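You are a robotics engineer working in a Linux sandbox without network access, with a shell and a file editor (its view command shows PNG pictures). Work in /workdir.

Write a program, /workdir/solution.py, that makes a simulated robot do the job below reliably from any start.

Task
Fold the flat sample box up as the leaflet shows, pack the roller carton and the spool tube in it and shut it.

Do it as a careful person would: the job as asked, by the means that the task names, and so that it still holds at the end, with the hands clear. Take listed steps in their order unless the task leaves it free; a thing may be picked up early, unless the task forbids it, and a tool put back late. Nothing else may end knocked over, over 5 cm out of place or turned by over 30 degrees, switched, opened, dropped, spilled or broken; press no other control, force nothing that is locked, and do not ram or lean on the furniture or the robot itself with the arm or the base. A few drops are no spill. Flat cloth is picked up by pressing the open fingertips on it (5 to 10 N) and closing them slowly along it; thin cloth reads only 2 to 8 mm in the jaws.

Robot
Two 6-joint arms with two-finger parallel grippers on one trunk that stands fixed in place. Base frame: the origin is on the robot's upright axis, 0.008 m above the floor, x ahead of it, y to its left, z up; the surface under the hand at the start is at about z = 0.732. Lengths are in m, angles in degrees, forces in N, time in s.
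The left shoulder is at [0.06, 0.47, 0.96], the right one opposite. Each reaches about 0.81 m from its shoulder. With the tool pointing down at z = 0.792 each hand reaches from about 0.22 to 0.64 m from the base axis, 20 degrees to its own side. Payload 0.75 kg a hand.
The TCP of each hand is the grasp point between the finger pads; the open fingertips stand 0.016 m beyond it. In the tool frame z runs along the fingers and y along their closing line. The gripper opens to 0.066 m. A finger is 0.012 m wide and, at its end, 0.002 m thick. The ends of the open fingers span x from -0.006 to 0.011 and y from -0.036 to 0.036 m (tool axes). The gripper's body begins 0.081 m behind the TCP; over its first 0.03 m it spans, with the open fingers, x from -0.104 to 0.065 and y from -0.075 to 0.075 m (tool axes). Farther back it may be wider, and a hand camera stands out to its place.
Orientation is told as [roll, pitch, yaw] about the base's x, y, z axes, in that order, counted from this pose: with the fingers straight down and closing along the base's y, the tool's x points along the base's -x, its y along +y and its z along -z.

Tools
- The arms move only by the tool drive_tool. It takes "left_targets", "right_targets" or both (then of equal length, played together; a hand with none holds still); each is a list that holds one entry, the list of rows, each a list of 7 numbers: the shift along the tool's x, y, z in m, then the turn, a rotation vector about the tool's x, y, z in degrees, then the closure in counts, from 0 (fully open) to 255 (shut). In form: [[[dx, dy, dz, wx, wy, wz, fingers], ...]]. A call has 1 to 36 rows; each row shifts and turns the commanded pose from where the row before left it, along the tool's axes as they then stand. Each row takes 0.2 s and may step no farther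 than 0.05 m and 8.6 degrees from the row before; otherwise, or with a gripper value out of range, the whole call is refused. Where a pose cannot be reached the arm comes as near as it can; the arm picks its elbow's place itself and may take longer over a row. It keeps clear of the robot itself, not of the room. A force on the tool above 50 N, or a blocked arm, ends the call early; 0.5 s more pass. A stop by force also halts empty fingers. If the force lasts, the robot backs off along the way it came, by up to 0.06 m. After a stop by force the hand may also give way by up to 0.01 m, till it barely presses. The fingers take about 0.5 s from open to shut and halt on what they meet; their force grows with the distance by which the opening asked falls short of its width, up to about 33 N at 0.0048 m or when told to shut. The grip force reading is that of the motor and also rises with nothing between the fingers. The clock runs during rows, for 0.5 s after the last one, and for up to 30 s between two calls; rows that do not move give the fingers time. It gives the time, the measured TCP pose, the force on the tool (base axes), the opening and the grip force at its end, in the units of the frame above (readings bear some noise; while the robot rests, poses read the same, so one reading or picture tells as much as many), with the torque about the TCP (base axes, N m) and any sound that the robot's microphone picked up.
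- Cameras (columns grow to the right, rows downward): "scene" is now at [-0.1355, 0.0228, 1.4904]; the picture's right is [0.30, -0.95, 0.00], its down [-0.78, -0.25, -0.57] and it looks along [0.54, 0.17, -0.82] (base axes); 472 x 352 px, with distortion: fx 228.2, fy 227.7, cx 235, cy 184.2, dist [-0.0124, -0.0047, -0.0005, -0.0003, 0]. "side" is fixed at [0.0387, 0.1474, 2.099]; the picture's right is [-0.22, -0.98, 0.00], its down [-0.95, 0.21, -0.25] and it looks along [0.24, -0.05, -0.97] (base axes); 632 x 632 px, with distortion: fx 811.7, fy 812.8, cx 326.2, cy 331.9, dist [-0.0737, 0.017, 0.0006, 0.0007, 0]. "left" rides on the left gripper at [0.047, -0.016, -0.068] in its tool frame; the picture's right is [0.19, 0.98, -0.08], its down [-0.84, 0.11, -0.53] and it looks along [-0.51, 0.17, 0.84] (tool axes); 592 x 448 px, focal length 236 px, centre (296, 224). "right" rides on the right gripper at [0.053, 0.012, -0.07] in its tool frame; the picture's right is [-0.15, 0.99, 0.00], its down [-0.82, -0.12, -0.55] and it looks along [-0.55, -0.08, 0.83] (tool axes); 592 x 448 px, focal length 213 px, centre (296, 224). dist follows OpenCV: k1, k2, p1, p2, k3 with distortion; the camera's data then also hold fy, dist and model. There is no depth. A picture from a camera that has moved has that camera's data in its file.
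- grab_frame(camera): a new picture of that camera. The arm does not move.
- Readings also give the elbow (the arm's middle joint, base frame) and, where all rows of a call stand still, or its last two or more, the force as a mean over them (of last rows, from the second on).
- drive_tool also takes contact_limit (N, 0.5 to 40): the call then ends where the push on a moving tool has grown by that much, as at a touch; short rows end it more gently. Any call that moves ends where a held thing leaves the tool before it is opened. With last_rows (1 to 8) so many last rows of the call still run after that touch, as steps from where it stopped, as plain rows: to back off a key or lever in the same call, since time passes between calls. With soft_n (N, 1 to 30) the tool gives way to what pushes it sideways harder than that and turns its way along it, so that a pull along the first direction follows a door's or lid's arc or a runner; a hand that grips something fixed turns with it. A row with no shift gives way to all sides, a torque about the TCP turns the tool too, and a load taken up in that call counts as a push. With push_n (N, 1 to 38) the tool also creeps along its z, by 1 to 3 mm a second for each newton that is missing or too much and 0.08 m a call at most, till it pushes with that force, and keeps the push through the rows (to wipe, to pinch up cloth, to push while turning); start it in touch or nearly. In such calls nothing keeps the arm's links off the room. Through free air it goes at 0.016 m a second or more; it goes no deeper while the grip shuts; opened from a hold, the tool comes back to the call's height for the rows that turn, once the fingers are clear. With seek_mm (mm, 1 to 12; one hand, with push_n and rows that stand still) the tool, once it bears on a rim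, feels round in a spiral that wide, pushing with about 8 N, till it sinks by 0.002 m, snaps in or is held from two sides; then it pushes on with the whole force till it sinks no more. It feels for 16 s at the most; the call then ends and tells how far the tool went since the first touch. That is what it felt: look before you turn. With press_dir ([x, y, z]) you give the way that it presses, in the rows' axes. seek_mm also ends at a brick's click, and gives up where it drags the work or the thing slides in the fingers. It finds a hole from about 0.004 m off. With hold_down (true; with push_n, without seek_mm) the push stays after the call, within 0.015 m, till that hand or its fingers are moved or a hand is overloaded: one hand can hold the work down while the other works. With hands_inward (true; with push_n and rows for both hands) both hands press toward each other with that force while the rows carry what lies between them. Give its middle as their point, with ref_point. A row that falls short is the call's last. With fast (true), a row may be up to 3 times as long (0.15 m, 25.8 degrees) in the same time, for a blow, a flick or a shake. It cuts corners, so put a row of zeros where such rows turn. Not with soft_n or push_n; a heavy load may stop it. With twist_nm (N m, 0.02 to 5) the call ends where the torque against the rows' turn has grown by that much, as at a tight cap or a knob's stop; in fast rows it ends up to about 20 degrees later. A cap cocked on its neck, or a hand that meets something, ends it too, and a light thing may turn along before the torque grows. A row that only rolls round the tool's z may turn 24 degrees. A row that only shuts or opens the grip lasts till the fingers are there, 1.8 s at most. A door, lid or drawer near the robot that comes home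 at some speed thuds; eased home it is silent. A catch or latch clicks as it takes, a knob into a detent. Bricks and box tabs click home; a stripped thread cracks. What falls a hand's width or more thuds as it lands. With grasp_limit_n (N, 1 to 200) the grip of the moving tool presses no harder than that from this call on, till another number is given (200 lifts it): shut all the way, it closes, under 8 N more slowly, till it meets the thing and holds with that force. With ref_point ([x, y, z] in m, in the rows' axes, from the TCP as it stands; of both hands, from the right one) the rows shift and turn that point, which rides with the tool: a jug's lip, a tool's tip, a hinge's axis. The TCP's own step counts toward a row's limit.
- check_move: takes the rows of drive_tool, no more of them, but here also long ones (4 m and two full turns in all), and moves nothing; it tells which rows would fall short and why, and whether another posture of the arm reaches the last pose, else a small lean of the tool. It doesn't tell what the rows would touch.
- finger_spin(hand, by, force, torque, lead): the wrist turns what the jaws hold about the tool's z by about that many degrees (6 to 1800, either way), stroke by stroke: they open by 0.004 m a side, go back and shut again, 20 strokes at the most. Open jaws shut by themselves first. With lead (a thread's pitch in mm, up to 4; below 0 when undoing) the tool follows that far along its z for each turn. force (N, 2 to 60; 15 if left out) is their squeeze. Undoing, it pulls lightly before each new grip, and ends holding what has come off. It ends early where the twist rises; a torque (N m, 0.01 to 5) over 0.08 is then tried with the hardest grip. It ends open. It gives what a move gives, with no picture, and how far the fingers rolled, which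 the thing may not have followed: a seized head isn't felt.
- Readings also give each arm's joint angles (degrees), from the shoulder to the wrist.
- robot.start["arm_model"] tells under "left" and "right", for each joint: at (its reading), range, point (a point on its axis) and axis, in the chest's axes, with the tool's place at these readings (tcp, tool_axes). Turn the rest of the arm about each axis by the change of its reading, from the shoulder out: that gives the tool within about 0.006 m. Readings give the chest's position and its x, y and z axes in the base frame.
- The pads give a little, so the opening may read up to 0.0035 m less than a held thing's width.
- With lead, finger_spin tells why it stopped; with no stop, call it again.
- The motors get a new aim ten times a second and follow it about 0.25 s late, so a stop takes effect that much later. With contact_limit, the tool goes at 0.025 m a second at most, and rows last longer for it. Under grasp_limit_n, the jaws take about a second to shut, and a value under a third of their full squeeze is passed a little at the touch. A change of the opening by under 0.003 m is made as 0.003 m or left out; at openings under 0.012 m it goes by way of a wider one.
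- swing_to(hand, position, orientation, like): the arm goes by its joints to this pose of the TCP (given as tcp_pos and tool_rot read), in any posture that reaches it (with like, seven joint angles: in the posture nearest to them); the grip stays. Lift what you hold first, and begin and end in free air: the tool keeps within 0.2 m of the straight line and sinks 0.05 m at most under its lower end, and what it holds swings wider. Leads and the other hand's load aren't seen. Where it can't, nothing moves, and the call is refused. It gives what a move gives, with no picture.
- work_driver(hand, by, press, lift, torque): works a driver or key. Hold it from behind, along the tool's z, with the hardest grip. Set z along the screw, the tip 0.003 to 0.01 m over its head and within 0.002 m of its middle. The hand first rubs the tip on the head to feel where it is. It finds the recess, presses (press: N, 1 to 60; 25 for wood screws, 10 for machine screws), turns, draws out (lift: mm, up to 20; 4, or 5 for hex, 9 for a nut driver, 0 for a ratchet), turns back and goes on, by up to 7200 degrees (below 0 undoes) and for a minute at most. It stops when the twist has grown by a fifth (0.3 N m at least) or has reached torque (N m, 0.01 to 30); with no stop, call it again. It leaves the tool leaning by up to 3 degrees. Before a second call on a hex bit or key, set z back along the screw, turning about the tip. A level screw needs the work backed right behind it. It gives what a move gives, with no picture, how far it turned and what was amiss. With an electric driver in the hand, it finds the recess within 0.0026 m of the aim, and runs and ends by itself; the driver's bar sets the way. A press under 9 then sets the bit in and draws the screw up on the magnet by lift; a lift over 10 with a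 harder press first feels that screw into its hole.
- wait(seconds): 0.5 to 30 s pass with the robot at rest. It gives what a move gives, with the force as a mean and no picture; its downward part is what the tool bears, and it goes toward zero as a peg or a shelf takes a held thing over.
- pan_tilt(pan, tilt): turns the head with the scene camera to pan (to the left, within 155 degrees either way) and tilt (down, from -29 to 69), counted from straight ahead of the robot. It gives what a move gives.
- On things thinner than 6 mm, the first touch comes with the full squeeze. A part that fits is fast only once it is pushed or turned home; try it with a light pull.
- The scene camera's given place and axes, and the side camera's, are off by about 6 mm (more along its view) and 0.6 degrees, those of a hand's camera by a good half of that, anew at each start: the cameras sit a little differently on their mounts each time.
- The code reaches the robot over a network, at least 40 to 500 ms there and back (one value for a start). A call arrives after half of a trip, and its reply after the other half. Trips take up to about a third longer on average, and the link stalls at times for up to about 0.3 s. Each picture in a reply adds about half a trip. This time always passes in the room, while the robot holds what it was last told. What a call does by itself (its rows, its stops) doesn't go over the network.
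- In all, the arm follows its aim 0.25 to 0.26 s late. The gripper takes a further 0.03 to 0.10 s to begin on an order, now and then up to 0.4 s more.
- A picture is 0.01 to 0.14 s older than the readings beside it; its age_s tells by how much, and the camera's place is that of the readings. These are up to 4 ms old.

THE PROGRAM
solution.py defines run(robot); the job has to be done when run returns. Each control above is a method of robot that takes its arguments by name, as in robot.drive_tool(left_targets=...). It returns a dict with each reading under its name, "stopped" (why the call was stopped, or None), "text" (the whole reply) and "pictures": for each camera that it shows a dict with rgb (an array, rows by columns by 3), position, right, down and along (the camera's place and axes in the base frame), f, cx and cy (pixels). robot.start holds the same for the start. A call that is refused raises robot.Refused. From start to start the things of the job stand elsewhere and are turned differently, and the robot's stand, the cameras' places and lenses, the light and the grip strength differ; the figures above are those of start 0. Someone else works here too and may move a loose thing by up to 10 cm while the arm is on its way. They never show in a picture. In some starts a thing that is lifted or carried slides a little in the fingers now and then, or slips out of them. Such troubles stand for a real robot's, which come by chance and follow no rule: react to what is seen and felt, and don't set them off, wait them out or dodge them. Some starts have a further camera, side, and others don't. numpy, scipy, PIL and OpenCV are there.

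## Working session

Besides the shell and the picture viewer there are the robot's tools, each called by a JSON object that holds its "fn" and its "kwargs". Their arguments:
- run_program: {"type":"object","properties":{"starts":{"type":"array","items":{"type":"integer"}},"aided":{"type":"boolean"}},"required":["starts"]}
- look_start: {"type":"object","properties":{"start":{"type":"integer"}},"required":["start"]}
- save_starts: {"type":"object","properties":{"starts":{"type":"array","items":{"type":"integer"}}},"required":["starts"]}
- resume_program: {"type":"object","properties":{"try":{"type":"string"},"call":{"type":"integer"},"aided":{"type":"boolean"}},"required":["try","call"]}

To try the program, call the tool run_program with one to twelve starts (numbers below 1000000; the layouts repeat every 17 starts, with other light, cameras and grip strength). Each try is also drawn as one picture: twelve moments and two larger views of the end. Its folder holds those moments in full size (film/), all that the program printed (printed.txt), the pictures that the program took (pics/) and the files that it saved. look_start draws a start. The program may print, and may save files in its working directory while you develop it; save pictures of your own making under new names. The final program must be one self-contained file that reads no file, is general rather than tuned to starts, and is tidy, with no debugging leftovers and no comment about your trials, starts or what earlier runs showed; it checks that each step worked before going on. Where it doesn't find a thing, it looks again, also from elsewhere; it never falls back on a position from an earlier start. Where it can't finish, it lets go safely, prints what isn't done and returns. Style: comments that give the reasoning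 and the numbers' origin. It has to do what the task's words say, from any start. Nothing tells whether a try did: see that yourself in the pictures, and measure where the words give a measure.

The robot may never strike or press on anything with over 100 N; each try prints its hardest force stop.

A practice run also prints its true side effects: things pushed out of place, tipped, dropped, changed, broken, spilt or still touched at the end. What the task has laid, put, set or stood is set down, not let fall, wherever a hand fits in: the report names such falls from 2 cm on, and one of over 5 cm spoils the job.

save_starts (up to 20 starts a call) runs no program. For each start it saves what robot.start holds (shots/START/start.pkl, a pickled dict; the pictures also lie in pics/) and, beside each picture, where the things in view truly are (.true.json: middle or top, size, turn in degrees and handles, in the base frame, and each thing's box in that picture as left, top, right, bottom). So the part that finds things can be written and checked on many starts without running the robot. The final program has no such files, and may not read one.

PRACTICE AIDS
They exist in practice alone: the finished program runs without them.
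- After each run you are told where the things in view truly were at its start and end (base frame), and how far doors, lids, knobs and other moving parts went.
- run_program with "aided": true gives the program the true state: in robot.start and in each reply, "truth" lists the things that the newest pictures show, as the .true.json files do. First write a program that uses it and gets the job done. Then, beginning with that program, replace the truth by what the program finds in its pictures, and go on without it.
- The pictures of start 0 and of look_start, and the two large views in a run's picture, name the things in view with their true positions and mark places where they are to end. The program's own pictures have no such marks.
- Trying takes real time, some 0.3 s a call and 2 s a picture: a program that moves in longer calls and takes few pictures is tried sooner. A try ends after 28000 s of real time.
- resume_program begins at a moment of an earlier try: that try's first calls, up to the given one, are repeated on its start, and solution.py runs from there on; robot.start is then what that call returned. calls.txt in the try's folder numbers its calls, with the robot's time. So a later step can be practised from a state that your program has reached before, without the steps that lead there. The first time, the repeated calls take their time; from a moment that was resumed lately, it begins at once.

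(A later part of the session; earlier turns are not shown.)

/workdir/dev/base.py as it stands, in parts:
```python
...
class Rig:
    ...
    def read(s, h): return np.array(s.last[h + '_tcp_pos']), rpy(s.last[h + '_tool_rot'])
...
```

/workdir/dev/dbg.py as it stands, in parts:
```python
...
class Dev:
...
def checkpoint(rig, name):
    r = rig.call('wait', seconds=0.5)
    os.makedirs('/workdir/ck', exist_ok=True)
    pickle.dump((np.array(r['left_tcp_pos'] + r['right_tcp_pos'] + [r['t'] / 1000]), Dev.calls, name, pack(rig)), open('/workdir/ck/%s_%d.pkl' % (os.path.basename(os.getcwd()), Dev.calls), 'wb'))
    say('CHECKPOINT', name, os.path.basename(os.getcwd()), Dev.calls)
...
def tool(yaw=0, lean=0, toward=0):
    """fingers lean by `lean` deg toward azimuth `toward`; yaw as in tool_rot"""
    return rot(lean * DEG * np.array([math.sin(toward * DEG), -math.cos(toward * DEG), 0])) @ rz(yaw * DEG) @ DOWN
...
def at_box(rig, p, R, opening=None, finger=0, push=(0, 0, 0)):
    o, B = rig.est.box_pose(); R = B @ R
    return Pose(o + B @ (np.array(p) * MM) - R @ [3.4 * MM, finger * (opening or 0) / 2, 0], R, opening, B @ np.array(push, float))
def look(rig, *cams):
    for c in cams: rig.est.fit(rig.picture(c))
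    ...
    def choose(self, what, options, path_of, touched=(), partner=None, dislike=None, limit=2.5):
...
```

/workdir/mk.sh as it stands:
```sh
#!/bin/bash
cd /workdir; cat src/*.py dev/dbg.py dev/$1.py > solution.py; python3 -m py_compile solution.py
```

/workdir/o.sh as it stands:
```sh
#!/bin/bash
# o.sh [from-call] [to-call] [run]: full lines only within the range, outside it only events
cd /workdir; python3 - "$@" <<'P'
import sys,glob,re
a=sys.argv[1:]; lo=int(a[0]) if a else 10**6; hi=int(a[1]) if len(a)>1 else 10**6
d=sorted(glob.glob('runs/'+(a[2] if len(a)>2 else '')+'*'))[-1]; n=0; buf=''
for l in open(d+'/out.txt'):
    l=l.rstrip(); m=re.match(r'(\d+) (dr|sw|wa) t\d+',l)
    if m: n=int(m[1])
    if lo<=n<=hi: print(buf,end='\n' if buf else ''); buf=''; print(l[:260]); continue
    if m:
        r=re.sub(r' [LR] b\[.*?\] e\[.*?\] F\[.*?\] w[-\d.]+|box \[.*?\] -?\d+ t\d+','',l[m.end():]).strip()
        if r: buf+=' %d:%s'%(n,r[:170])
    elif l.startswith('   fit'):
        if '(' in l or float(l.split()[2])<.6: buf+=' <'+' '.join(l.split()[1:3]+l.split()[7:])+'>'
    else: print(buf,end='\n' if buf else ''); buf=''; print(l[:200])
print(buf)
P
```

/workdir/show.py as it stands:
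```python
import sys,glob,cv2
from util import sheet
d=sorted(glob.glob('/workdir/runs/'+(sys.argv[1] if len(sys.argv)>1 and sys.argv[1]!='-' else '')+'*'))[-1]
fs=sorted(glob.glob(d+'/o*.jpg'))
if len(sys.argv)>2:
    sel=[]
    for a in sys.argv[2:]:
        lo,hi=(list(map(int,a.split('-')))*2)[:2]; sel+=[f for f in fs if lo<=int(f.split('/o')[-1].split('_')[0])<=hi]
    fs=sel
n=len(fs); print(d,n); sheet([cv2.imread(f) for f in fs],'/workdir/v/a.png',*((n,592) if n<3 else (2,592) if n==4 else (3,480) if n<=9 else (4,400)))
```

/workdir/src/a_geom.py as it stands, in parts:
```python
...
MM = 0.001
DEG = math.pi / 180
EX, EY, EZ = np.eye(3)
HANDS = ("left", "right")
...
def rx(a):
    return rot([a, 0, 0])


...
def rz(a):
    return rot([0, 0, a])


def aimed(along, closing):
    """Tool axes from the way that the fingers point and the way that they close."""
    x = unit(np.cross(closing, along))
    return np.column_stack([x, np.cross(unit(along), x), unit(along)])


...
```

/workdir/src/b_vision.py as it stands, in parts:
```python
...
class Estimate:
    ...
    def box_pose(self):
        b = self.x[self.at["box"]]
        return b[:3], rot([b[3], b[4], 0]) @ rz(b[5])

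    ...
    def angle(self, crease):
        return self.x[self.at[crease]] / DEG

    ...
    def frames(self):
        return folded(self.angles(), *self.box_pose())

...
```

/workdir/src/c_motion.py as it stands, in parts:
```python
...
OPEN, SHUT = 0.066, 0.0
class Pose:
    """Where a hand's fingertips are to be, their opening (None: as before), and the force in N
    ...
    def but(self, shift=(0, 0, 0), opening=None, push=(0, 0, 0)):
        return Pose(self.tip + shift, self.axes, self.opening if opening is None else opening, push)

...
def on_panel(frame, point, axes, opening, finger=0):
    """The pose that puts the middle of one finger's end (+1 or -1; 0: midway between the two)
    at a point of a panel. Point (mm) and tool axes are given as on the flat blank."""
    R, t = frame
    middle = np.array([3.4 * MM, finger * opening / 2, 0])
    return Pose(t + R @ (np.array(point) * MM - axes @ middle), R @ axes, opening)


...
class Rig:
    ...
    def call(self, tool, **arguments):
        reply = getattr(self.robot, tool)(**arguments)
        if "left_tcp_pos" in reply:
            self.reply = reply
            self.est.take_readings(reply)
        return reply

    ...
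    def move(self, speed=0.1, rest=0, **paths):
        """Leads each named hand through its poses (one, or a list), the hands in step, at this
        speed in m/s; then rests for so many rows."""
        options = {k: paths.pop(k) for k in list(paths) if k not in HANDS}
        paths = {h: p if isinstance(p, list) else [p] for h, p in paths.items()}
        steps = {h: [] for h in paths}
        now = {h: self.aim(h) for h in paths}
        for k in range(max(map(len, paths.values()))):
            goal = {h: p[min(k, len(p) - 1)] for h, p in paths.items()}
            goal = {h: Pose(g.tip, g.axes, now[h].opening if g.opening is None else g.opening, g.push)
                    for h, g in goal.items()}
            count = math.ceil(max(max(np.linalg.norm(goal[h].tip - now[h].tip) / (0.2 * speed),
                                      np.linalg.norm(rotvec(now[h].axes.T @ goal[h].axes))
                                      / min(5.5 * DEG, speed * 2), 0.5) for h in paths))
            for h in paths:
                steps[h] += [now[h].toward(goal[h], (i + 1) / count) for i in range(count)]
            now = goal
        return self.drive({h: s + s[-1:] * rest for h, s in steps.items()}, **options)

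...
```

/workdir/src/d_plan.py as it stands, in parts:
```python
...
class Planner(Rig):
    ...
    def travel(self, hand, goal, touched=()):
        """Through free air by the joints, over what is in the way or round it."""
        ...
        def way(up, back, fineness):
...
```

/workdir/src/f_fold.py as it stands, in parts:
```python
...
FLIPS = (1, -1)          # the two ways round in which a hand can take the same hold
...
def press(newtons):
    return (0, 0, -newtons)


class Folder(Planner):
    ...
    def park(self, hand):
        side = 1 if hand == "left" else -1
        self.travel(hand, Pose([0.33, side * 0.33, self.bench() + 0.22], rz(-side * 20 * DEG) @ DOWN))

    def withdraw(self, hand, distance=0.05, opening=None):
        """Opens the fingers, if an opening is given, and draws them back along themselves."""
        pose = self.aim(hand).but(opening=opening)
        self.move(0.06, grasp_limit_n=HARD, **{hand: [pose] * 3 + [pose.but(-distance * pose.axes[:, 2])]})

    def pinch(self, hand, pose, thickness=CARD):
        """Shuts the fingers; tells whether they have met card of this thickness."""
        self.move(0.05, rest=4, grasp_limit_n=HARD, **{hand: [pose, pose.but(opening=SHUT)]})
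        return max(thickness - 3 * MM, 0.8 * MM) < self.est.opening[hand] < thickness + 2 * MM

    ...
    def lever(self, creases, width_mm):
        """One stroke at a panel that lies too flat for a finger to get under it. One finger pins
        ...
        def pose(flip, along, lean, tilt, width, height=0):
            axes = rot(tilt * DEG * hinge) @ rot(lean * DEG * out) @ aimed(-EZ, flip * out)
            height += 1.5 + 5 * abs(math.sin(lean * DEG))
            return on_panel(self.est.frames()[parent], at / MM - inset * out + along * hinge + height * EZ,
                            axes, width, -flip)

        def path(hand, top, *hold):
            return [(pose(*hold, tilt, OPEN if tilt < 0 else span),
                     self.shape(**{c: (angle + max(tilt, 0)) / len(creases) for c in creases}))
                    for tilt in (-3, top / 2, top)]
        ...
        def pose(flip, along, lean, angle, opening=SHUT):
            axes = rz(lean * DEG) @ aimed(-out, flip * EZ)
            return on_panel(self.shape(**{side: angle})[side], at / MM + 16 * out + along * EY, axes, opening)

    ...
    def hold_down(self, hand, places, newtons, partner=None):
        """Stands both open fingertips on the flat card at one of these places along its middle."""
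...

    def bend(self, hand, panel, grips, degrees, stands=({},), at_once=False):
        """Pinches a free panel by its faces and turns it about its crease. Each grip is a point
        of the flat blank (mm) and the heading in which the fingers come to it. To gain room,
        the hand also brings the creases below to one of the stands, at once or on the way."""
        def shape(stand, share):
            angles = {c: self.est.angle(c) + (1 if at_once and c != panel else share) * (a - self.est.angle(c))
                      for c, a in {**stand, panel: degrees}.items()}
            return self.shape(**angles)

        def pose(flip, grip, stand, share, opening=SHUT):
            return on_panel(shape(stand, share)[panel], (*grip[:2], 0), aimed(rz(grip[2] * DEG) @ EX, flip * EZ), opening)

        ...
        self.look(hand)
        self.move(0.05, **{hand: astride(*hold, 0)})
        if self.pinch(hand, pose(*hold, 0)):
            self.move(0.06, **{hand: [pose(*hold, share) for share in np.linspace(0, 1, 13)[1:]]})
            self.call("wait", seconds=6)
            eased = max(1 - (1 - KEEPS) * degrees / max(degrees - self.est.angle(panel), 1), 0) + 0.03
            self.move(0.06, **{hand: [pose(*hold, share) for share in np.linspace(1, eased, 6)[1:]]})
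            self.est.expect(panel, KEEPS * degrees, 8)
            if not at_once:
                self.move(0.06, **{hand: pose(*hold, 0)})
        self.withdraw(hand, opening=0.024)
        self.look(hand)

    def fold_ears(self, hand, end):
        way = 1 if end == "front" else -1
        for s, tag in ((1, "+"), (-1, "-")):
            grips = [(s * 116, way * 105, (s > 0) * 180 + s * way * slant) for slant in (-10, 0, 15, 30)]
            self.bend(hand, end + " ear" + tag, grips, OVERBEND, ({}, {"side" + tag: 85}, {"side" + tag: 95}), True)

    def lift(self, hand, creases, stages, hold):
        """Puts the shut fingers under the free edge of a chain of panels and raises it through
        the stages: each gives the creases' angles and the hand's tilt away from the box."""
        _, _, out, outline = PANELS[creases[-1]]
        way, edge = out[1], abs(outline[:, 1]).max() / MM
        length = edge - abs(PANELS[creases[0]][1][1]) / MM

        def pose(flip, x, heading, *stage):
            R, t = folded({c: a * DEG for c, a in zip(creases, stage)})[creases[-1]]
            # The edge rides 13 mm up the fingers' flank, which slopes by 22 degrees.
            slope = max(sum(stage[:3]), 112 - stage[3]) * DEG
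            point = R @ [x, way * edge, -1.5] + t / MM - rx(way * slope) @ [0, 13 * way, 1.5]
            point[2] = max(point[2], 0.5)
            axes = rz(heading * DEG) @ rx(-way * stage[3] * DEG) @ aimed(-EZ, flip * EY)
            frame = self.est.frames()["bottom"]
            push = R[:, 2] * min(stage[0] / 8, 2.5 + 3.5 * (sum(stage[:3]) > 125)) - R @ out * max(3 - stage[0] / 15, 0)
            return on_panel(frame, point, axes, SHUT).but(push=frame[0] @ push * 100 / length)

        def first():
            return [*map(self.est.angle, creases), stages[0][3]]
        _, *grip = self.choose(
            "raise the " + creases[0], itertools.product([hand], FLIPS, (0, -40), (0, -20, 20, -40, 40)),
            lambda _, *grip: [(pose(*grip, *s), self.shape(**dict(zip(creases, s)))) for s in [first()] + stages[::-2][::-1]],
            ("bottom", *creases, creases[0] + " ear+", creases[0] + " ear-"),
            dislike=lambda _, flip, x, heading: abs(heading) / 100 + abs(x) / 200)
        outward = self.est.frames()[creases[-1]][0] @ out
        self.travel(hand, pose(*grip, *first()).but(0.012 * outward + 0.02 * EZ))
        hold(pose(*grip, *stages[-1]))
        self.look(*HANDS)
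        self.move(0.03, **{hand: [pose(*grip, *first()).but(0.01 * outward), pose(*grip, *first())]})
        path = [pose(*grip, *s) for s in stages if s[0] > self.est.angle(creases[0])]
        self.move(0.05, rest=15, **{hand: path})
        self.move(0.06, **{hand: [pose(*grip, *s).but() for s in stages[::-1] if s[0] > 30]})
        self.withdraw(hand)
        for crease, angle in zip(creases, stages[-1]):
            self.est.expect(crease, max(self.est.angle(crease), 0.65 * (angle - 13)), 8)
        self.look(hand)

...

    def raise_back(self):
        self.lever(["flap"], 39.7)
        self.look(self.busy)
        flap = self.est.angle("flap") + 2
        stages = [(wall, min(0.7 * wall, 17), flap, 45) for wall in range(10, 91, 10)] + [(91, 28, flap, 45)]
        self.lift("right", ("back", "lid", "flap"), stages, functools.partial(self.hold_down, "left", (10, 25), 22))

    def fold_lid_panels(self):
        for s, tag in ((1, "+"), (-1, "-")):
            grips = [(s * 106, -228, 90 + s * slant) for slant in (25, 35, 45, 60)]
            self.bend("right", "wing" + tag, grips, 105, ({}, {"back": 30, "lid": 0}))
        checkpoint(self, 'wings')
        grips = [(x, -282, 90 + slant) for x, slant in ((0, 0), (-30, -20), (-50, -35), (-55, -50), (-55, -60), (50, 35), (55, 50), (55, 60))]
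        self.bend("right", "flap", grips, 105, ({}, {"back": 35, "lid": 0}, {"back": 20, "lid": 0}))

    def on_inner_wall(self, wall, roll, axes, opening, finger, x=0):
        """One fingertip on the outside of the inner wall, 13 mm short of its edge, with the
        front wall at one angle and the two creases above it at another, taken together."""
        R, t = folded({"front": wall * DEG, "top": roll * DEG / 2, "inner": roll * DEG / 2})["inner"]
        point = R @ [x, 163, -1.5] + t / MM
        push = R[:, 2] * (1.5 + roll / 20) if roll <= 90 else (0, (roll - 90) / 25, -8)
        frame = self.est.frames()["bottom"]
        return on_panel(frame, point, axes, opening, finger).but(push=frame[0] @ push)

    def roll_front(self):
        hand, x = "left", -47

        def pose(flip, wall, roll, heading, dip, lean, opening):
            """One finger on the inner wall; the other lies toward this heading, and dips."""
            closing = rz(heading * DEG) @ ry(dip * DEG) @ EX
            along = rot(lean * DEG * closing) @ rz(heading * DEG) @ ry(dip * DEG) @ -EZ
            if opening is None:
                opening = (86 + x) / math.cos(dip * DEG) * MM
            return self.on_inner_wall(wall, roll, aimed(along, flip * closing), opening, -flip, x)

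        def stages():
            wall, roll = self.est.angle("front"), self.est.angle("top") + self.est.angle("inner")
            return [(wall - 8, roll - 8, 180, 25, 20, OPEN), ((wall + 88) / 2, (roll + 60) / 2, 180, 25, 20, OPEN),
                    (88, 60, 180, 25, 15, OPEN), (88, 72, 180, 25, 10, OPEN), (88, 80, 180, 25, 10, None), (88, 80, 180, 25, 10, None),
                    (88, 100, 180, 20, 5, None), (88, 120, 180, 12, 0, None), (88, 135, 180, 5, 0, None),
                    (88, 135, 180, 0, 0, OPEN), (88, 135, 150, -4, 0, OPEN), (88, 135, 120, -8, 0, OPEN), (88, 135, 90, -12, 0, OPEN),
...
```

```bash
cd /workdir && ./o.sh 222 227; python3 show.py - 222-300
```

```text
restored 217 rolled 0.0004000000000000323
 218:be+=74 be-=75 front=90 fe+=90 fe-=90 inner=99 side+=90 side-=89 top=80
222 dr t522 L b[-1.7 66.1 49.9] e[-1.7 -1.3 -0.1] F[-0.9 -0.8 23.0] w48.8  inner=90 top=90
224 dr t525 L b[0.2 64.9 99.7] e[0.2 -2.5 -0.3] F[1.2 -0.9 -2.7] w48.8 box [387 -13 751] 0 t0
  plan lever up the flap ('right', 46.0, -1.0, 0.0, 0.0) {'bench': 19} 0.1s
225 dr t528 L b[-59.2 340.4 217.0] e[-0.2 -4.3 -1.5] F[2.9 -1.4 0.3] w48.8
226 dr t531 R b[4.0 -271.6 17.9] e[0.6 1.3 -0.4] F[0.7 0.4 1.4] w65.5
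   fit right 1.00 [384.3 -14.7 750.3] -0.7
 229:flap=48 230:flap=33
  plan raise the back ('right', 1.0, 0.0, 0.0) {} 0.0s
  plan hold the box down ('left', 10.0, 180.0, 35.0) {'card': 18} 0.3s
  plan move the left hand ('left', 0.0, 0.0) {'deck': -6} 0.2s
 239:lid=7
CHECKPOINT back 022_start15 244
  plan bend the wing+ ('right', -1.0, (106, -228, 115), {}) {'reach': -5, 'bench': -95, 'card': -8} 0.2s
Traceback (most recent call last):
  File "solution.py", line 1281, in run
    try: experiment(rig, at)
         ~~~~~~~~~~^^^^^^^^^
  File "solution.py", line 1349, in experiment
    rig.fold_lid_panels(); checkpoint(rig, 'flap')
    ~~~~~~~~~~~~~~~~~~~^^
  File "solution.py", line 1134, in fold_lid_panels
    self.bend("right", "wing" + tag, grips, 105, ({}, {"back": 30, "lid": 0}))
    ~~~~~~~~~^^^^^^^^^^^^^^^^^^^^^^^^^^^^^^^^^^^^^^^^^^^^^^^^^^^^^^^^^^^^^^^^^
  File "solution.py", line 1054, in bend
    _, *hold = self.choose(
               ~~~~~~~~~~~^
  File "solution.py", line 1329, in choose
    if bad: raise bad
            ^^^^^^^^^
  File "solution.py", line 1322, in choose
    try: o = _choose(self, what, options, path_of, touched, partner, dislike, limit); bad = None
             ~~~~~~~^^^^^^^^^^^^^^^^^^^^^^^^^^^^^^^^^^^^^^^^^^^^^^^^^^^^^^^^^^^^^^^^
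  File "solution.py", line 866, in choose
    raise Stuck("there is no room to " + what)
<run_path>.Stuck: there is no room to bend the wing+


/workdir/runs/022_start15 6
```

```bash
cd /workdir && sed -i 's/    except Exception: say(traceback.format_exc()); print(.EXC.)/    except Exception as e: say(traceback.format_exc()[-60 if type(e).__name__ == "Stuck" else -900:]); print("EXC")/' dev/dbg.py; ./o.sh 228 244 | sed -n 4,24p
```

```text
228 dr t533 R b[3.3 -272.5 -0.9] e[-0.1 0.5 -1.2] F[1.8 1.1 17.6] w65.5
229 dr t539 R b[1.2 -258.4 15.0] e[-2.2 -0.2 -5.9] F[-0.3 -3.1 14.9] w36.3 box [387 2 751] -1 t0 flap=48
230 dr t541 R b[3.5 -263.0 29.5] e[0.1 -0.2 -1.3] F[3.9 3.8 -2.8] w65.9 box [388 9 751] 0 t0 flap=33
231 dr t543 R b[3.6 -227.9 65.8] e[0.2 -1.1 0.4] F[-3.2 -3.6 0.5] w65.9
   fit right 1.00 [385.0 8.5 750.4] -0.7
  plan raise the back ('right', 1.0, 0.0, 0.0) {} 0.0s
233 dr t551 R b[1.4 -302.0 36.5] e[-2.0 -1.2 2.0] F[-2.6 -0.3 1.7] w0.0
  plan hold the box down ('left', 10.0, 180.0, 35.0) {'card': 18} 0.3s
  plan move the left hand ('left', 0.0, 0.0) {'deck': -6} 0.2s
234 dr t558 L b[-40.6 6.3 51.9] e[-3.5 -3.7 0.3] F[-1.6 2.7 1.1] w39.8
235 dr t560 L b[-3.4 7.9 2.6] e[-0.6 -2.1 0.2] F[1.1 -1.5 17.1] w40.2 box [388 8 751] 0 t0
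   fit left 0.99 [385.5 6.4 750.4] -0.2
   fit right 0.72 [385.3 5.9 750.5] -0.5
238 dr t563 R b[1.5 -290.6 10.2] e[-1.9 0.4 2.2] F[-2.5 -0.4 1.6] w0.0
239 dr t571 R b[1.3 -67.7 205.5] e[-2.1 0.5 -1.3] F[-3.1 -1.9 0.3] w0.0  lid=7
240 dr t577 R b[3.3 18.2 180.6] e[-0.1 1.9 -2.8] F[-3.0 -3.0 0.2] w0.0
241 dr t582 R b[1.8 -186.0 173.5] e[-1.6 2.3 -0.0] F[3.5 1.4 -1.4] w0.0
242 dr t584 R b[1.3 -222.1 207.4] e[-2.1 1.6 -1.4] F[0.2 0.6 -2.1] w0.0
   fit right 0.81 [385.4 6.0 750.5] -0.6
244 wa t586
CHECKPOINT back 022_start15 244
```

View /workdir/v/a.png

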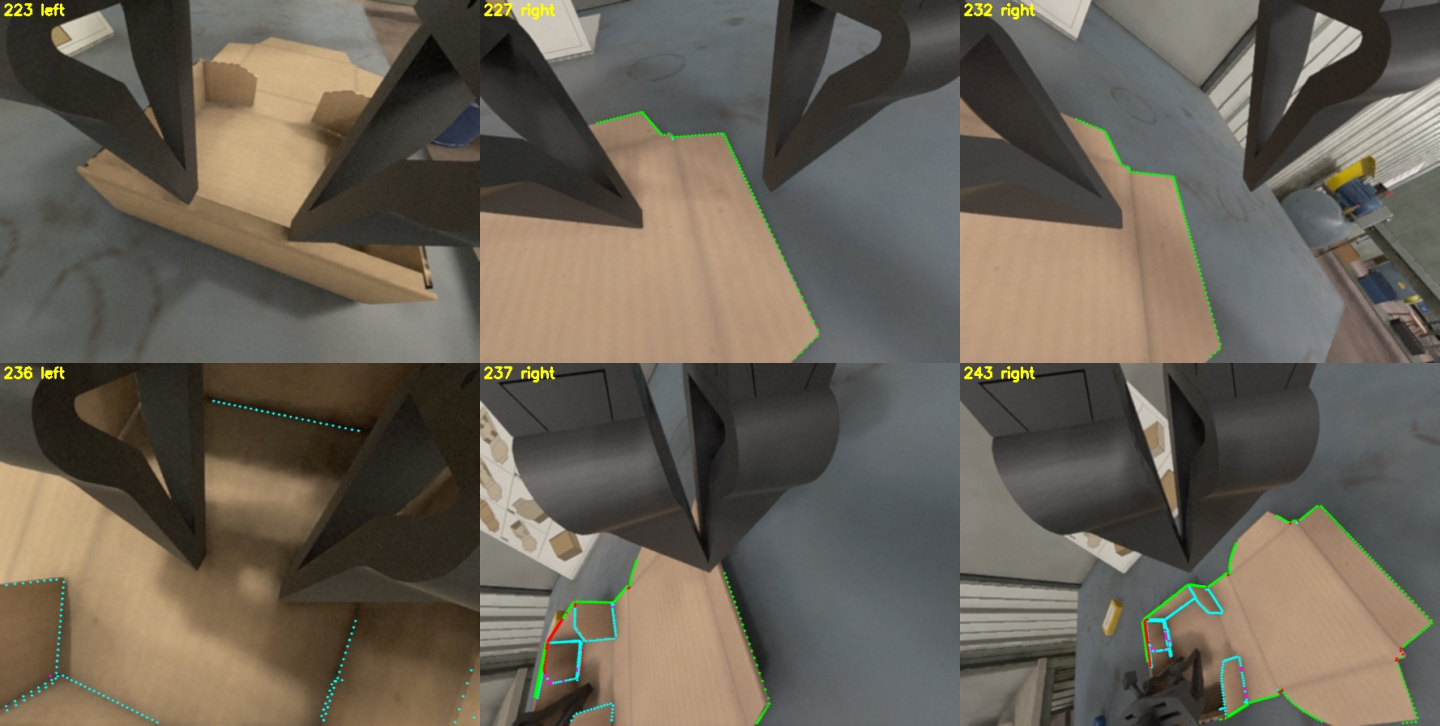

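```bash
cd /workdir && python3 - <<'P'
s=open('src/f_fold.py').read()
s=s.replace('''            # The edge rides 13 mm up the fingers' flank, which slopes by 22 degrees.
            slope = max(sum(stage[:3]), 112 - stage[3]) * DEG
            point = R @ [x, way * edge, -1.5] + t / MM - rx(way * slope) @ [0, 13 * way, 1.5]
            point[2] = max(point[2], 0.5)
''','''            # Until the panel is steeper than the finger, its edge rides on the finger's face.
            slope = max(sum(stage[:3]), 90 - stage[3]) * DEG
            rim = R @ [x, way * edge, -1.5] + t / MM
            point = rim - min(length / 10 + 6, (rim[2] - 0.5) / math.sin(slope)) * rx(way * slope) @ out
''')
s=s.replace("return on_panel(frame, point, axes, SHUT).but(push=frame[0] @ push * 100 / length)","return on_panel(frame, point, axes, (length / 10 + 16) * MM, flip * way).but(push=frame[0] @ push * 100 / length)")
s=s.replace('"""Puts the shut fingers under the free edge','"""Puts one finger under the free edge')
s=s.replace('''        self.lever(["flap"], 39.7)
        self.look(self.busy)
''','''        if self.est.angle("flap") < 15:
            self.lever(["flap"], 39.7)
            self.look(self.busy)
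''')
s=s.replace("        self.move(0.05, rest=15, **{hand: path})\n","        for p in path: self.move(0.05, **{hand: p})\n        self.move(0.05, rest=15, **{hand: path[-1]})\n")
open('src/f_fold.py','w').write(s)
P
cat > dev/e9.py <<'E'
def experiment(rig, at):
    est = rig.est
    if at == 'back':
        rig.withdraw('left', .08)
        rig.raise_back(); checkpoint(rig, 'back2'); at = 'back2'
    if at == 'back2':
        rig.fold_lid_panels(); checkpoint(rig, 'flap')
E
./mk.sh e9
```

```text
(no output)
```

{"fn": "resume_program", "kwargs": {"try": "022_start15", "call": 244, "aided": true}}

```text
start 15: the program ran to its end; ended at 626 s after 22 calls; force stops 0; side effects: sample box is still touched; picture: runs/023_start15/film.png
truly, at the start (base frame, m): flat sample box middle [0.48, 0.018, 0.751], turned -177.0 degrees; roller carton middle [0.578, 0.303, 0.759], turned -54.0 degrees; flat sample box inside top [0.48, 0.016, 0.752], turned -177.0 degrees; spool tube middle [0.332, 0.272, 0.76], turned -32.0 degrees; flat sample box right side middle [0.369, 0.012, 0.751], turned to 0.0 degrees (shut 90.0, open 0.0); flat sample box right back ear middle [0.375, -0.086, 0.751], turned to 0.0 degrees (shut 90.0, open 0.0); flat sample box right front ear middle [0.364, 0.112, 0.751], turned to -0.0 degrees (shut 90.0, open 0.0); flat sample box back wall middle [0.485, -0.081, 0.751], turned to -0.0 degrees (shut 90.0, open 0.0); flat sample box right lid wing middle [0.39, -0.182, 0.751], turned to 0.0 degrees (shut 90.0, open 0.0); flat sample box inner wall middle [0.472, 0.17, 0.751], turned to 0.0 degrees (shut 90.0, open 0.0); flat sample box front wall middle [0.475, 0.116, 0.751], turned to -0.0 degrees (shut 90.0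, open 0.0); flat sample box wall top middle [0.473, 0.143, 0.751], turned to -0.0 degrees (shut 90.0, open 0.0); flat sample box lid middle [0.49, -0.173, 0.751], turned to 0.0 degrees (shut 90.0, open 0.0); flat sample box left side middle [0.59, 0.023, 0.751], turned to 0.0 degrees (shut 90.0, open 0.0); flat sample box left back ear middle [0.595, -0.074, 0.751], turned to 0.0 degrees (shut 90.0, open 0.0); flat sample box left front ear middle [0.585, 0.123, 0.751], turned to -0.0 degrees (shut 90.0, open 0.0)
truly, at the end (base frame, m): flat sample box middle [0.388, 0.008, 0.751], turned 180.0 degrees; roller carton middle [0.578, 0.303, 0.759], turned -54.0 degrees; flat sample box inside top [0.388, 0.006, 0.752], turned 180.0 degrees; spool tube middle [0.302, 0.421, 0.76], turned -32.0 degrees; flat sample box inner wall middle [0.389, 0.075, 0.775], turned to 89.5 degrees (shut 90.0, open 0.0); flat sample box front wall middle [0.389, 0.082, 0.775], turned to 89.4 degrees (shut 90.0, open 0.0); flat sample box wall top middle [0.389, 0.079, 0.799], turned to 89.6 degrees (shut 90.0, open 0.0); flat sample box right side middle [0.302, 0.008, 0.775], turned to 89.2 degrees (shut 90.0, open 0.0); flat sample box right back ear middle [0.327, -0.07, 0.775], turned to 74.9 degrees (shut 90.0, open 0.0); flat sample box left side middle [0.475, 0.007, 0.775], turned to 89.1 degrees (shut 90.0, open 0.0); flat sample box back wall middle [0.388, -0.09, 0.751], turned to 0.0 degrees (shut 90.0, open 0.0); flat sample box left back ear middle [0.449, -0.07, 0.775], turned to 74.5 degrees (shut 90.0, open 0.0); flat sample box lid flap middle [0.387, -0.267, 0.779], turned to 30.0 degrees (shut 90.0, open 0.0); flat sample box lid middle [0.387, -0.183, 0.759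], turned to 6.6 degrees (shut 90.0, open 0.0); flat sample box right lid wing middle [0.287, -0.185, 0.759], turned to 0.3 degrees (shut 90.0, open 0.0); flat sample box left lid wing middle [0.488, -0.186, 0.759], turned to 0.2 degrees (shut 90.0, open 0.0)
truly, parts that move: flat sample box right side turns from 90 (shut) to 0 (open) degrees: 0 at the start, 0 to 89.2 on the way, 89.2 at the end; flat sample box right back ear turns from 90 (shut) to 0 (open) degrees: 0 at the start, 0 to 75 on the way, 74.9 at the end; flat sample box right front ear turns from 90 (shut) to 0 (open) degrees: -0 at the start, -0 to -0 on the way, -0 at the end; flat sample box back wall turns from 90 (shut) to 0 (open) degrees: -0 at the start, -0 to -0 on the way, 0 at the end; flat sample box right lid wing turns from 90 (shut) to 0 (open) degrees: 0 at the start, 0 to 0.3 on the way, 0.3 at the end; flat sample box inner wall turns from 90 (shut) to 0 (open) degrees: 0 at the start, 0 to 99.4 on the way, 89.5 at the end; flat sample box front wall turns from 90 (shut) to 0 (open) degrees: -0 at the start, -0 to 89.5 on the way, 89.4 at the end; flat sample box wall top turns from 90 (shut) to 0 (open) degrees: -0 at the start, -0 to 89.6 on the way, 89.6 at the end
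EXC
```

```bash
cd /workdir && ./o.sh 251 265; python3 show.py - 262-300
```

```text
restored 244 back 0.0002449489742783475
 245:be+=74 be-=75 flap=32 front=89 inner=90 lid=7 side+=89 side-=89 top=90
  plan raise the back ('right', 1.0, 0.0, 0.0) {} 0.0s
  plan hold the box down ('left', 10.0, 180.0, 35.0) {'card': 18} 0.3s
  plan move the left hand ('left', 0.0, 0.0) {'deck': -5} 0.1s
251 dr t598 R b[1.5 -257.2 37.5] e[-1.9 -0.7 0.8] F[-2.6 -2.1 2.1] w38.2  flap=30 fe+=90 lid=3
252 dr t599 R b[2.6 -247.8 68.4] e[-0.8 0.2 -1.7] F[-0.5 0.4 -3.8] w38.2  lid=7
253 dr t601 R b[1.2 -226.4 116.7] e[-2.2 -0.7 -0.4] F[1.1 0.5 -3.1] w38.2
254 dr t603 R b[0.3 -199.8 149.1] e[-3.1 -0.4 -0.3] F[0.1 0.5 -2.9] w38.2
255 dr t604 R b[-0.3 -173.7 170.6] e[-3.7 0.0 -0.9] F[0.6 -0.8 -2.5] w38.2
256 dr t606 R b[1.9 -144.2 189.2] e[-1.5 0.4 0.4] F[-2.4 -1.8 -0.1] w38.2
257 dr t608 R b[1.5 -112.2 201.9] e[-1.9 0.8 1.2] F[-2.9 -2.3 0.8] w38.2
258 dr t609 R b[2.6 -78.5 208.5] e[-0.8 1.2 1.5] F[-3.0 -1.1 -1.0] w38.2
259 dr t611 R b[2.3 -45.1 207.0] e[-1.1 0.8 -0.4] F[-2.9 -2.2 -0.3] w38.2
260 dr t612 R b[1.4 -11.9 200.4] e[-2.0 0.5 -1.5] F[-2.4 -2.8 0.1] w38.2
261 dr t614 R b[1.2 15.6 186.8] e[-2.2 -0.9 -2.0] F[-3.1 -2.4 0.1] w38.2
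262 dr t617 R b[1.3 16.1 186.5] e[-2.1 -0.4 -2.3] F[-3.0 -3.3 0.2] w38.2
263 dr t622 R b[1.7 -173.8 173.3] e[-1.7 0.0 1.8] F[3.4 1.5 -1.7] w38.2
264 dr t624 R b[1.2 -208.0 205.5] e[-2.2 1.2 -1.3] F[1.1 0.4 -1.6] w38.2
   fit right 0.80 [385.7 6.0 750.6] -0.5
CHECKPOINT back2 023_start15 266
  plan bend the wing+ ('right', -1.0, (106, -228, 115), {}) {'reach': -8, 'bench': -100, 'card': -6} 0.2s
 what)
<run_path>.Stuck: there is no room to bend the wing+


/workdir/runs/023_start15 1
```

```bash
cd /workdir && python3 - <<'P'
s=open('src/f_fold.py').read()
s=s.replace('''        outward = self.est.frames()[creases[-1]][0] @ out
        self.travel(hand, pose(*grip, *first()).but(0.012 * outward + 0.02 * EZ))
''','''        outward = self.est.box_pose()[1] @ out
        self.travel(hand, pose(*grip, *first()).but((length / 10 + 15) * MM * outward + 0.02 * EZ))
''')
s=s.replace("[pose(*grip, *first()).but(0.01 * outward), pose(*grip, *first())]","[pose(*grip, *first()).but(k * (length / 10 + 12) * MM * outward) for k in (1, 0)]")
open('src/f_fold.py','w').write(s)
P
./mk.sh e9
```

```text
(no output)
```

{"fn": "resume_program", "kwargs": {"try": "022_start15", "call": 244, "aided": true}}

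```text
start 15: the program ran to its end; ended at 627 s after 22 calls; force stops 0; side effects: sample box is still touched; picture: runs/024_start15/film.png
truly, at the start (base frame, m): flat sample box middle [0.48, 0.018, 0.751], turned -177.0 degrees; roller carton middle [0.578, 0.303, 0.759], turned -54.0 degrees; flat sample box inside top [0.48, 0.016, 0.752], turned -177.0 degrees; spool tube middle [0.332, 0.272, 0.76], turned -32.0 degrees; flat sample box right side middle [0.369, 0.012, 0.751], turned to 0.0 degrees (shut 90.0, open 0.0); flat sample box right back ear middle [0.375, -0.086, 0.751], turned to 0.0 degrees (shut 90.0, open 0.0); flat sample box right front ear middle [0.364, 0.112, 0.751], turned to -0.0 degrees (shut 90.0, open 0.0); flat sample box back wall middle [0.485, -0.081, 0.751], turned to -0.0 degrees (shut 90.0, open 0.0); flat sample box right lid wing middle [0.39, -0.182, 0.751], turned to 0.0 degrees (shut 90.0, open 0.0); flat sample box inner wall middle [0.472, 0.17, 0.751], turned to 0.0 degrees (shut 90.0, open 0.0); flat sample box front wall middle [0.475, 0.116, 0.751], turned to -0.0 degrees (shut 90.0, open 0.0); flat sample box wall top middle [0.473, 0.143, 0.751], turned to -0.0 degrees (shut 90.0, open 0.0); flat sample box lid middle [0.49, -0.173, 0.751], turned to 0.0 degrees (shut 90.0, open 0.0); flat sample box left side middle [0.59, 0.023, 0.751], turned to 0.0 degrees (shut 90.0, open 0.0); flat sample box left back ear middle [0.595, -0.074, 0.751], turned to 0.0 degrees (shut 90.0, open 0.0); flat sample box left front ear middle [0.585, 0.123, 0.751], turned to -0.0 degrees (shut 90.0, open 0.0)
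truly, at the end (base frame, m): flat sample box middle [0.388, 0.007, 0.751], turned -180.0 degrees; roller carton middle [0.578, 0.303, 0.759], turned -54.0 degrees; flat sample box inside top [0.388, 0.006, 0.752], turned -180.0 degrees; spool tube middle [0.302, 0.421, 0.76], turned -32.0 degrees; flat sample box inner wall middle [0.388, 0.075, 0.775], turned to 89.5 degrees (shut 90.0, open 0.0); flat sample box front wall middle [0.388, 0.082, 0.775], turned to 89.4 degrees (shut 90.0, open 0.0); flat sample box wall top middle [0.388, 0.079, 0.799], turned to 89.6 degrees (shut 90.0, open 0.0); flat sample box right side middle [0.302, 0.007, 0.775], turned to 89.2 degrees (shut 90.0, open 0.0); flat sample box right back ear middle [0.328, -0.07, 0.775], turned to 74.9 degrees (shut 90.0, open 0.0); flat sample box left side middle [0.475, 0.008, 0.775], turned to 89.1 degrees (shut 90.0, open 0.0); flat sample box back wall middle [0.389, -0.091, 0.751], turned to 0.0 degrees (shut 90.0, open 0.0); flat sample box left back ear middle [0.449, -0.07, 0.775], turned to 74.7 degrees (shut 90.0, open 0.0); flat sample box lid flap middle [0.389, -0.26, 0.806], turned to 32.5 degrees (shut 90.0, open 0.0); flat sample box lid middle [0.389, -0.181, 0.771], turned to 16.8 degrees (shut 90.0, open 0.0); flat sample box right lid wing middle [0.288, -0.184, 0.772], turned to 0.3 degrees (shut 90.0, open 0.0); flat sample box left lid wing middle [0.489, -0.184, 0.772], turned to 0.2 degrees (shut 90.0, open 0.0)
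truly, parts that move: flat sample box right side turns from 90 (shut) to 0 (open) degrees: 0 at the start, 0 to 89.2 on the way, 89.2 at the end; flat sample box right back ear turns from 90 (shut) to 0 (open) degrees: 0 at the start, 0 to 74.9 on the way, 74.9 at the end; flat sample box right front ear turns from 90 (shut) to 0 (open) degrees: -0 at the start, -0 to -0 on the way, -0 at the end; flat sample box back wall turns from 90 (shut) to 0 (open) degrees: -0 at the start, -0 to 12.6 on the way, 0 at the end; flat sample box right lid wing turns from 90 (shut) to 0 (open) degrees: 0 at the start, 0 to 0.3 on the way, 0.3 at the end; flat sample box inner wall turns from 90 (shut) to 0 (open) degrees: 0 at the start, 0 to 89.5 on the way, 89.5 at the end; flat sample box front wall turns from 90 (shut) to 0 (open) degrees: -0 at the start, -0 to 89.4 on the way, 89.4 at the end; flat sample box wall top turns from 90 (shut) to 0 (open) degrees: -0 at the start, -0 to 89.6 on the way, 89.6 at the end
EXC
```

```bash
cd /workdir && ./o.sh; python3 show.py - 262-300
```

```text
restored 244 back 0.0002449489742783475
 245:be+=74 be-=75 flap=32 front=89 inner=90 lid=7 side+=89 side-=89 top=90
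  plan raise the back ('right', 1.0, 0.0, 0.0) {} 0.0s
  plan hold the box down ('left', 10.0, 180.0, 35.0) {'card': 18} 0.4s
  plan move the left hand ('left', 0.0, 0.0) {'deck': -5} 0.1s
 251:fe+=90 252:back=2 lid=16 253:back=10 lid=25 254:back=13 lid=37 255:flap=35 lid=47 256:flap=40 lid=56 257:back=0 flap=32 lid=17
CHECKPOINT back2 024_start15 266
  plan bend the wing+ ('right', -1.0, (106, -228, 115), {}) {'reach': 10, 'bench': -33, 'card': -8} 0.2s
 what)
<run_path>.Stuck: there is no room to bend the wing+


/workdir/runs/024_start15 1
```

```bash
cd /workdir
python3 - <<'P'
s=open('src/c_motion.py').read()
s=s.replace('''            for h in paths:
                steps[h] +=''','''            for h in paths:
                if now[h].opening == SHUT < goal[h].opening:
                    now[h] = now[h].but(opening=self.est.opening[h], push=now[h].push)
                steps[h] +=''')
open('src/c_motion.py','w').write(s)
s=open('src/f_fold.py').read()
a=s.index("    def raise_back"); b=s.index("    def on_inner_wall")
s=s[:a]+'''    def raise_back(self):
        hand = "right"

        def shape(back, lid, flap):
            return self.shape(back=back, lid=lid, flap=flap)

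        def pose(flip, slant, back, lid, flap, pull=0, opening=SHUT):
            frames = shape(back, lid, flap)
            return on_panel(frames["flap"], (1.2 * slant, -278, 0), aimed(rz(slant * DEG) @ EY, flip * EZ),
                            opening).but(push=-pull * frames["lid"][0][:, 1])

        def astride(*grip):
            back, lid, flap = map(self.est.angle, ("back", "lid", "flap"))
            steep = pose(*grip, back, lid, max(flap, 48 - back - lid), 0, 0.028)
            return Pose(pose(*grip, back, lid, flap).tip, steep.axes, 0.028).but(0.008 * grip[0] * steep.axes[:, 1])
        rise = [(0, 3, 48, 0), (5, 12, 38, 2), (15, 18, 28, 5), (30, 18, 20, 7), (45, 18, 15, 7), (60, 18, 10, 7),
                (75, 16, 5, 7), (92, 14, 3, 7)]
        fall = [(75, 10, 20, 2), (55, 5, 45, 0), (40, 0, 70, 0), (30, 0, 90, 0), (22, -3, 106, 0)]
        _, *grip = self.choose(
            "raise the back", itertools.product([hand], FLIPS, (0, -10, -20, -30, -40)),
            lambda _, *grip: [(astride(*grip), self.shape())] + [(pose(*grip, *s), shape(*s[:3])) for s in rise + fall],
            ("lid", "flap"), dislike=lambda _, flip, slant: abs(slant) / 200)
        self.hold_down("left", (-10, 10), 28, pose(*grip, *rise[-1]))
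        self.travel(hand, astride(*grip).but(-0.04 * astride(*grip).axes[:, 2]))
        self.look(*HANDS)
        self.move(0.04, **{hand: astride(*grip)})
        if self.pinch(hand, pose(*grip, *rise[0])):
            for s in rise: self.move(0.06, **{hand: pose(*grip, *s)})
            self.call("wait", seconds=10)
            for s in fall: self.move(0.06, **{hand: pose(*grip, *s)})
            self.call("wait", seconds=3)
            self.move(0.06, **{hand: [pose(*grip, 35, 0, 80), pose(*grip, 50, 0, 60)]})
        self.withdraw(hand, opening=0.03)
        self.look(hand)

    def fold_wings(self):
        for s, tag in ((1, "+"), (-1, "-")):
            grips = [(s * 106, y, 90 + s * slant) for slant in (25, 35, 45, 60) for y in (-228, -205)]
            self.bend("right", "wing" + tag, grips, 105)

'''+s[b:]
s=s.replace("            if not at_once:\n                self.move(0.06, **{hand: pose(*hold, 0)})\n","")
s=s.replace("stands=({},), at_once=False):","stands=({},)):").replace("(1 if at_once and c != panel else share)","(share if c == panel else 1)").replace(', {"side" + tag: 95}), True)',', {"side" + tag: 95}))').replace("to one of the stands, at once or on the way.","to one of the stands.")
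open('src/f_fold.py','w').write(s)
P
cat > dev/e9.py <<'E'
def experiment(rig, at):
    est = rig.est
    if at == 'rolled':
        rig.withdraw('right', 0.06, 0.03); rig.park('right')
        p = at_box(rig, (0, 70.8, 50), tool(-90), 0.05)
        rig.travel('left', p.but(0.02 * EZ)); rig.look('left'); p = at_box(rig, (0, 70.8, 50), tool(-90), 0.05)
        rig.move(0.03, rest=10, left=[p, p.but(push=press(15)), p.but(push=press(35))])
        rig.withdraw('left'); rig.busy = 'left'; checkpoint(rig, 'front')
        rig.lever(["flap"], 39.7); rig.look(rig.busy); checkpoint(rig, 'flap1'); at = 'flap1'
    if at == 'flap1':
        rig.raise_back(); checkpoint(rig, 'back'); at = 'back'
    if at == 'back':
        rig.fold_wings(); checkpoint(rig, 'wings')
E
./mk.sh e9
```

```text
(no output)
```

{"fn": "resume_program", "kwargs": {"try": "021_start15", "call": 217, "aided": true}}

```text
start 15: the program ran to its end; ended at 635 s after 52 calls; force stops 0; side effects: sample box is still touched; picture: runs/025_start15/film.png
truly, at the start (base frame, m): flat sample box middle [0.48, 0.018, 0.751], turned -177.0 degrees; roller carton middle [0.578, 0.303, 0.759], turned -54.0 degrees; flat sample box inside top [0.48, 0.016, 0.752], turned -177.0 degrees; spool tube middle [0.332, 0.272, 0.76], turned -32.0 degrees; flat sample box right side middle [0.369, 0.012, 0.751], turned to 0.0 degrees (shut 90.0, open 0.0); flat sample box right back ear middle [0.375, -0.086, 0.751], turned to 0.0 degrees (shut 90.0, open 0.0); flat sample box right front ear middle [0.364, 0.112, 0.751], turned to -0.0 degrees (shut 90.0, open 0.0); flat sample box back wall middle [0.485, -0.081, 0.751], turned to -0.0 degrees (shut 90.0, open 0.0); flat sample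 box right lid wing middle [0.39, -0.182, 0.751], turned to 0.0 degrees (shut 90.0, open 0.0); flat sample box inner wall middle [0.472, 0.17, 0.751], turned to 0.0 degrees (shut 90.0, open 0.0); flat sample box front wall middle [0.475, 0.116, 0.751], turned to -0.0 degrees (shut 90.0, open 0.0); flat sample box wall top middle [0.473, 0.143, 0.751], turned to -0.0 degrees (shut 90.0, open 0.0); flat sample box lid middle [0.49, -0.173, 0.751], turned to 0.0 degrees (shut 90.0, open 0.0); flat sample box left side middle [0.59, 0.023, 0.751], turned to 0.0 degrees (shut 90.0, open 0.0); flat sample box left back ear middle [0.595, -0.074, 0.751], turned to 0.0 degrees (shut 90.0, open 0.0); flat sample box left front ear middle [0.585, 0.123, 0.751], turned to -0.0 degrees (shut 90.0, open 0.0)
truly, at the end (base frame, m): flat sample box middle [0.39, 0.009, 0.751], turned 180.0 degrees; roller carton middle [0.578, 0.303, 0.759], turned -54.0 degrees; flat sample box inside top [0.39, 0.007, 0.752], turned 180.0 degrees; spool tube middle [0.302, 0.421, 0.76], turned -32.0 degrees; flat sample box inner wall middle [0.39, 0.076, 0.775], turned to 89.5 degrees (shut 90.0, open 0.0); flat sample box front wall middle [0.39, 0.083, 0.775], turned to 89.4 degrees (shut 90.0, open 0.0); flat sample box wall top middle [0.39, 0.08, 0.799], turned to 89.7 degrees (shut 90.0, open 0.0); flat sample box left lid wing middle [0.479, -0.155, 0.831], turned to 59.9 degrees (shut 90.0, open 0.0); flat sample box left side middle [0.476, 0.008, 0.775], turned to 89.1 degrees (shut 90.0, open 0.0); flat sample box right side middle [0.303, 0.01, 0.775], turned to 89.1 degrees (shut 90.0, open 0.0); flat sample box left back ear middle [0.449, -0.065, 0.775], turned to 83.2 degrees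 (shut 90.0, open 0.0); flat sample box back wall middle [0.389, -0.086, 0.763], turned to 29.5 degrees (shut 90.0, open 0.0); flat sample box right back ear middle [0.329, -0.064, 0.775], turned to 83.2 degrees (shut 90.0, open 0.0); flat sample box lid flap middle [0.388, -0.214, 0.878], turned to 57.0 degrees (shut 90.0, open 0.0); flat sample box lid middle [0.388, -0.162, 0.817], turned to 8.2 degrees (shut 90.0, open 0.0); flat sample box right lid wing middle [0.288, -0.163, 0.819], turned to 0.3 degrees (shut 90.0, open 0.0)
truly, parts that move: flat sample box right side turns from 90 (shut) to 0 (open) degrees: 0 at the start, 0 to 89.2 on the way, 89.1 at the end; flat sample box right back ear turns from 90 (shut) to 0 (open) degrees: 0 at the start, 0 to 90 on the way, 83.2 at the end; flat sample box right front ear turns from 90 (shut) to 0 (open) degrees: -0 at the start, -0 to -0 on the way, -0 at the end; flat sample box back wall turns from 90 (shut) to 0 (open) degrees: -0 at the start, -0 to 90.5 on the way, 29.5 at the end; flat sample box right lid wing turns from 90 (shut) to 0 (open) degrees: 0 at the start, 0 to 0.3 on the way, 0.3 at the end; flat sample box inner wall turns from 90 (shut) to 0 (open) degrees: 0 at the start, 0 to 99.4 on the way, 89.5 at the end; flat sample box front wall turns from 90 (shut) to 0 (open) degrees: -0 at the start, -0 to 89.5 on the way, 89.4 at the end; flat sample box wall top turns from 90 (shut) to 0 (open) degrees: -0 at the start, -0 to 89.7 on the way, 89.7 at the end
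EXC
```

```bash
cd /workdir && ./o.sh 240 259; python3 show.py - 258-300
```

```text
restored 217 rolled 0.0004000000000000323
 218:be+=74 be-=75 front=90 inner=99 side+=90 side-=89 top=80 222:inner=89 top=90
CHECKPOINT front 025_start15 224
  plan lever up the flap ('right', 46.0, -1.0, 0.0, 0.0) {'bench': 19} 0.1s
 229:flap=49 230:flap=33
CHECKPOINT flap1 025_start15 233
  plan raise the back ('right', 1.0, -20.0) {'wrist': 4} 0.1s
  plan hold the box down ('left', -10.0, 90.0, 35.0) {'other hand': 17, 'card': 19} 0.3s
240 dr t565 R b[-22.2 -271.1 15.9] e[-1.4 -0.9 0.1] F[-1.5 -0.4 3.1] w28.1 box [390 9 751] 0 t0 flap=31 fe+=90
241 dr t567 R b[-22.4 -269.9 22.8] e[-1.6 2.0 0.9] F[0.2 1.7 -2.8] w2.0  back=2 flap=47 lid=2
242 dr t568 R b[-22.4 -269.9 22.8] e[-1.6 2.0 0.9] F[0.2 1.6 -2.8] w2.0
243 dr t569 R b[-23.6 -263.4 60.3] e[-2.8 1.5 0.3] F[1.4 4.2 -4.7] w2.0 box [389 9 751] -1 t0 back=9 flap=38 lid=7
244 dr t571 R b[-24.5 -246.1 100.3] e[-3.7 -0.6 -3.8] F[2.3 5.1 -6.1] w2.0  back=13 flap=29 lid=19
245 dr t572 R b[-22.2 -217.1 138.4] e[-1.3 -1.8 -5.8] F[-0.9 2.1 -5.8] w2.0 box [389 9 751] 0 t0 back=24 be+=82 be-=82 flap=22 lid=23
246 dr t574 R b[-22.8 -174.0 175.1] e[-2.0 0.8 -0.3] F[-2.9 -1.4 -6.7] w2.0  back=47 be+=86 be-=86 flap=16 lid=16
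247 dr t576 R b[-23.6 -126.2 195.2] e[-2.8 1.4 -0.4] F[-4.4 -3.6 -6.9] w2.0  back=63 flap=12
248 dr t577 R b[-24.1 -80.4 202.5] e[-3.3 1.9 -0.8] F[-4.8 -6.7 -6.1] w2.0  back=76 be+=88 be-=88 flap=6
249 dr t579 R b[-24.9 -26.9 196.7] e[-4.1 1.3 -2.0] F[-5.4 -11.2 -9.0] w2.0 box [390 9 751] 0 t0 back=90 be+=90 be-=90 flap=3
250 wa t589
251 dr t591 R b[-24.0 -89.4 201.1] e[-3.2 4.3 -1.2] F[1.6 5.8 0.3] w2.0  back=73 be+=88 be-=88 flap=19 lid=14
252 dr t593 R b[-23.3 -162.1 177.0] e[-2.5 3.8 -0.2] F[2.1 4.6 -1.2] w2.0  back=51 be+=86 be-=86 flap=42 lid=12
253 dr t595 R b[-23.9 -207.5 138.9] e[-3.1 2.8 1.5] F[2.8 4.2 -1.4] w2.0 box [389 9 751] -1 t0 back=34 be+=84 be-=84 flap=65 lid=9
254 dr t596 R b[-23.9 -223.4 111.9] e[-3.1 2.5 2.5] F[-2.3 -1.9 0.1] w2.0  back=25 be+=82 be-=82 flap=85
255 dr t598 R b[-23.0 -236.7 80.0] e[-2.2 1.8 1.6] F[-0.2 0.5 1.7] w2.0 box [390 9 751] 0 t0 back=15 be+=77 be-=77 flap=102
256 wa t601
257 dr t604 R b[-23.2 -187.2 158.1] e[-2.4 0.2 -2.3] F[1.0 1.2 -4.1] w2.0  back=42 be+=85 be-=85 flap=58 lid=11
258 dr t606 R b[-39.5 -172.6 203.3] e[-1.6 -1.3 -1.2] F[0.7 1.1 -2.1] w30.0  back=30 be+=83 be-=83 lid=8
   fit right 0.97 [386.8 7.8 750.3] -0.4
CHECKPOINT back 025_start15 260
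  plan bend the wing+ ('right', 1.0, (106, -205, 125), {}) {'reach': 1, 'wrist': 16, 'card': 1} 0.1s
  plan move the right hand ('right', 0.04, 0.0) {'reach': 1, 'wrist': 14} 0.2s
 265:back=28 lid=10 wing+=103 267:back=30 wing+=64 268:lid=8 wing+=60
  plan bend the wing- ('right', 1.0, (-106, -228, 65), {}) {'wrist': -2, 'deck': 3, 'card': -14} 0.2s
 what)
<run_path>.Stuck: there is no room to bend the wing-


/workdir/runs/025_start15 3
```

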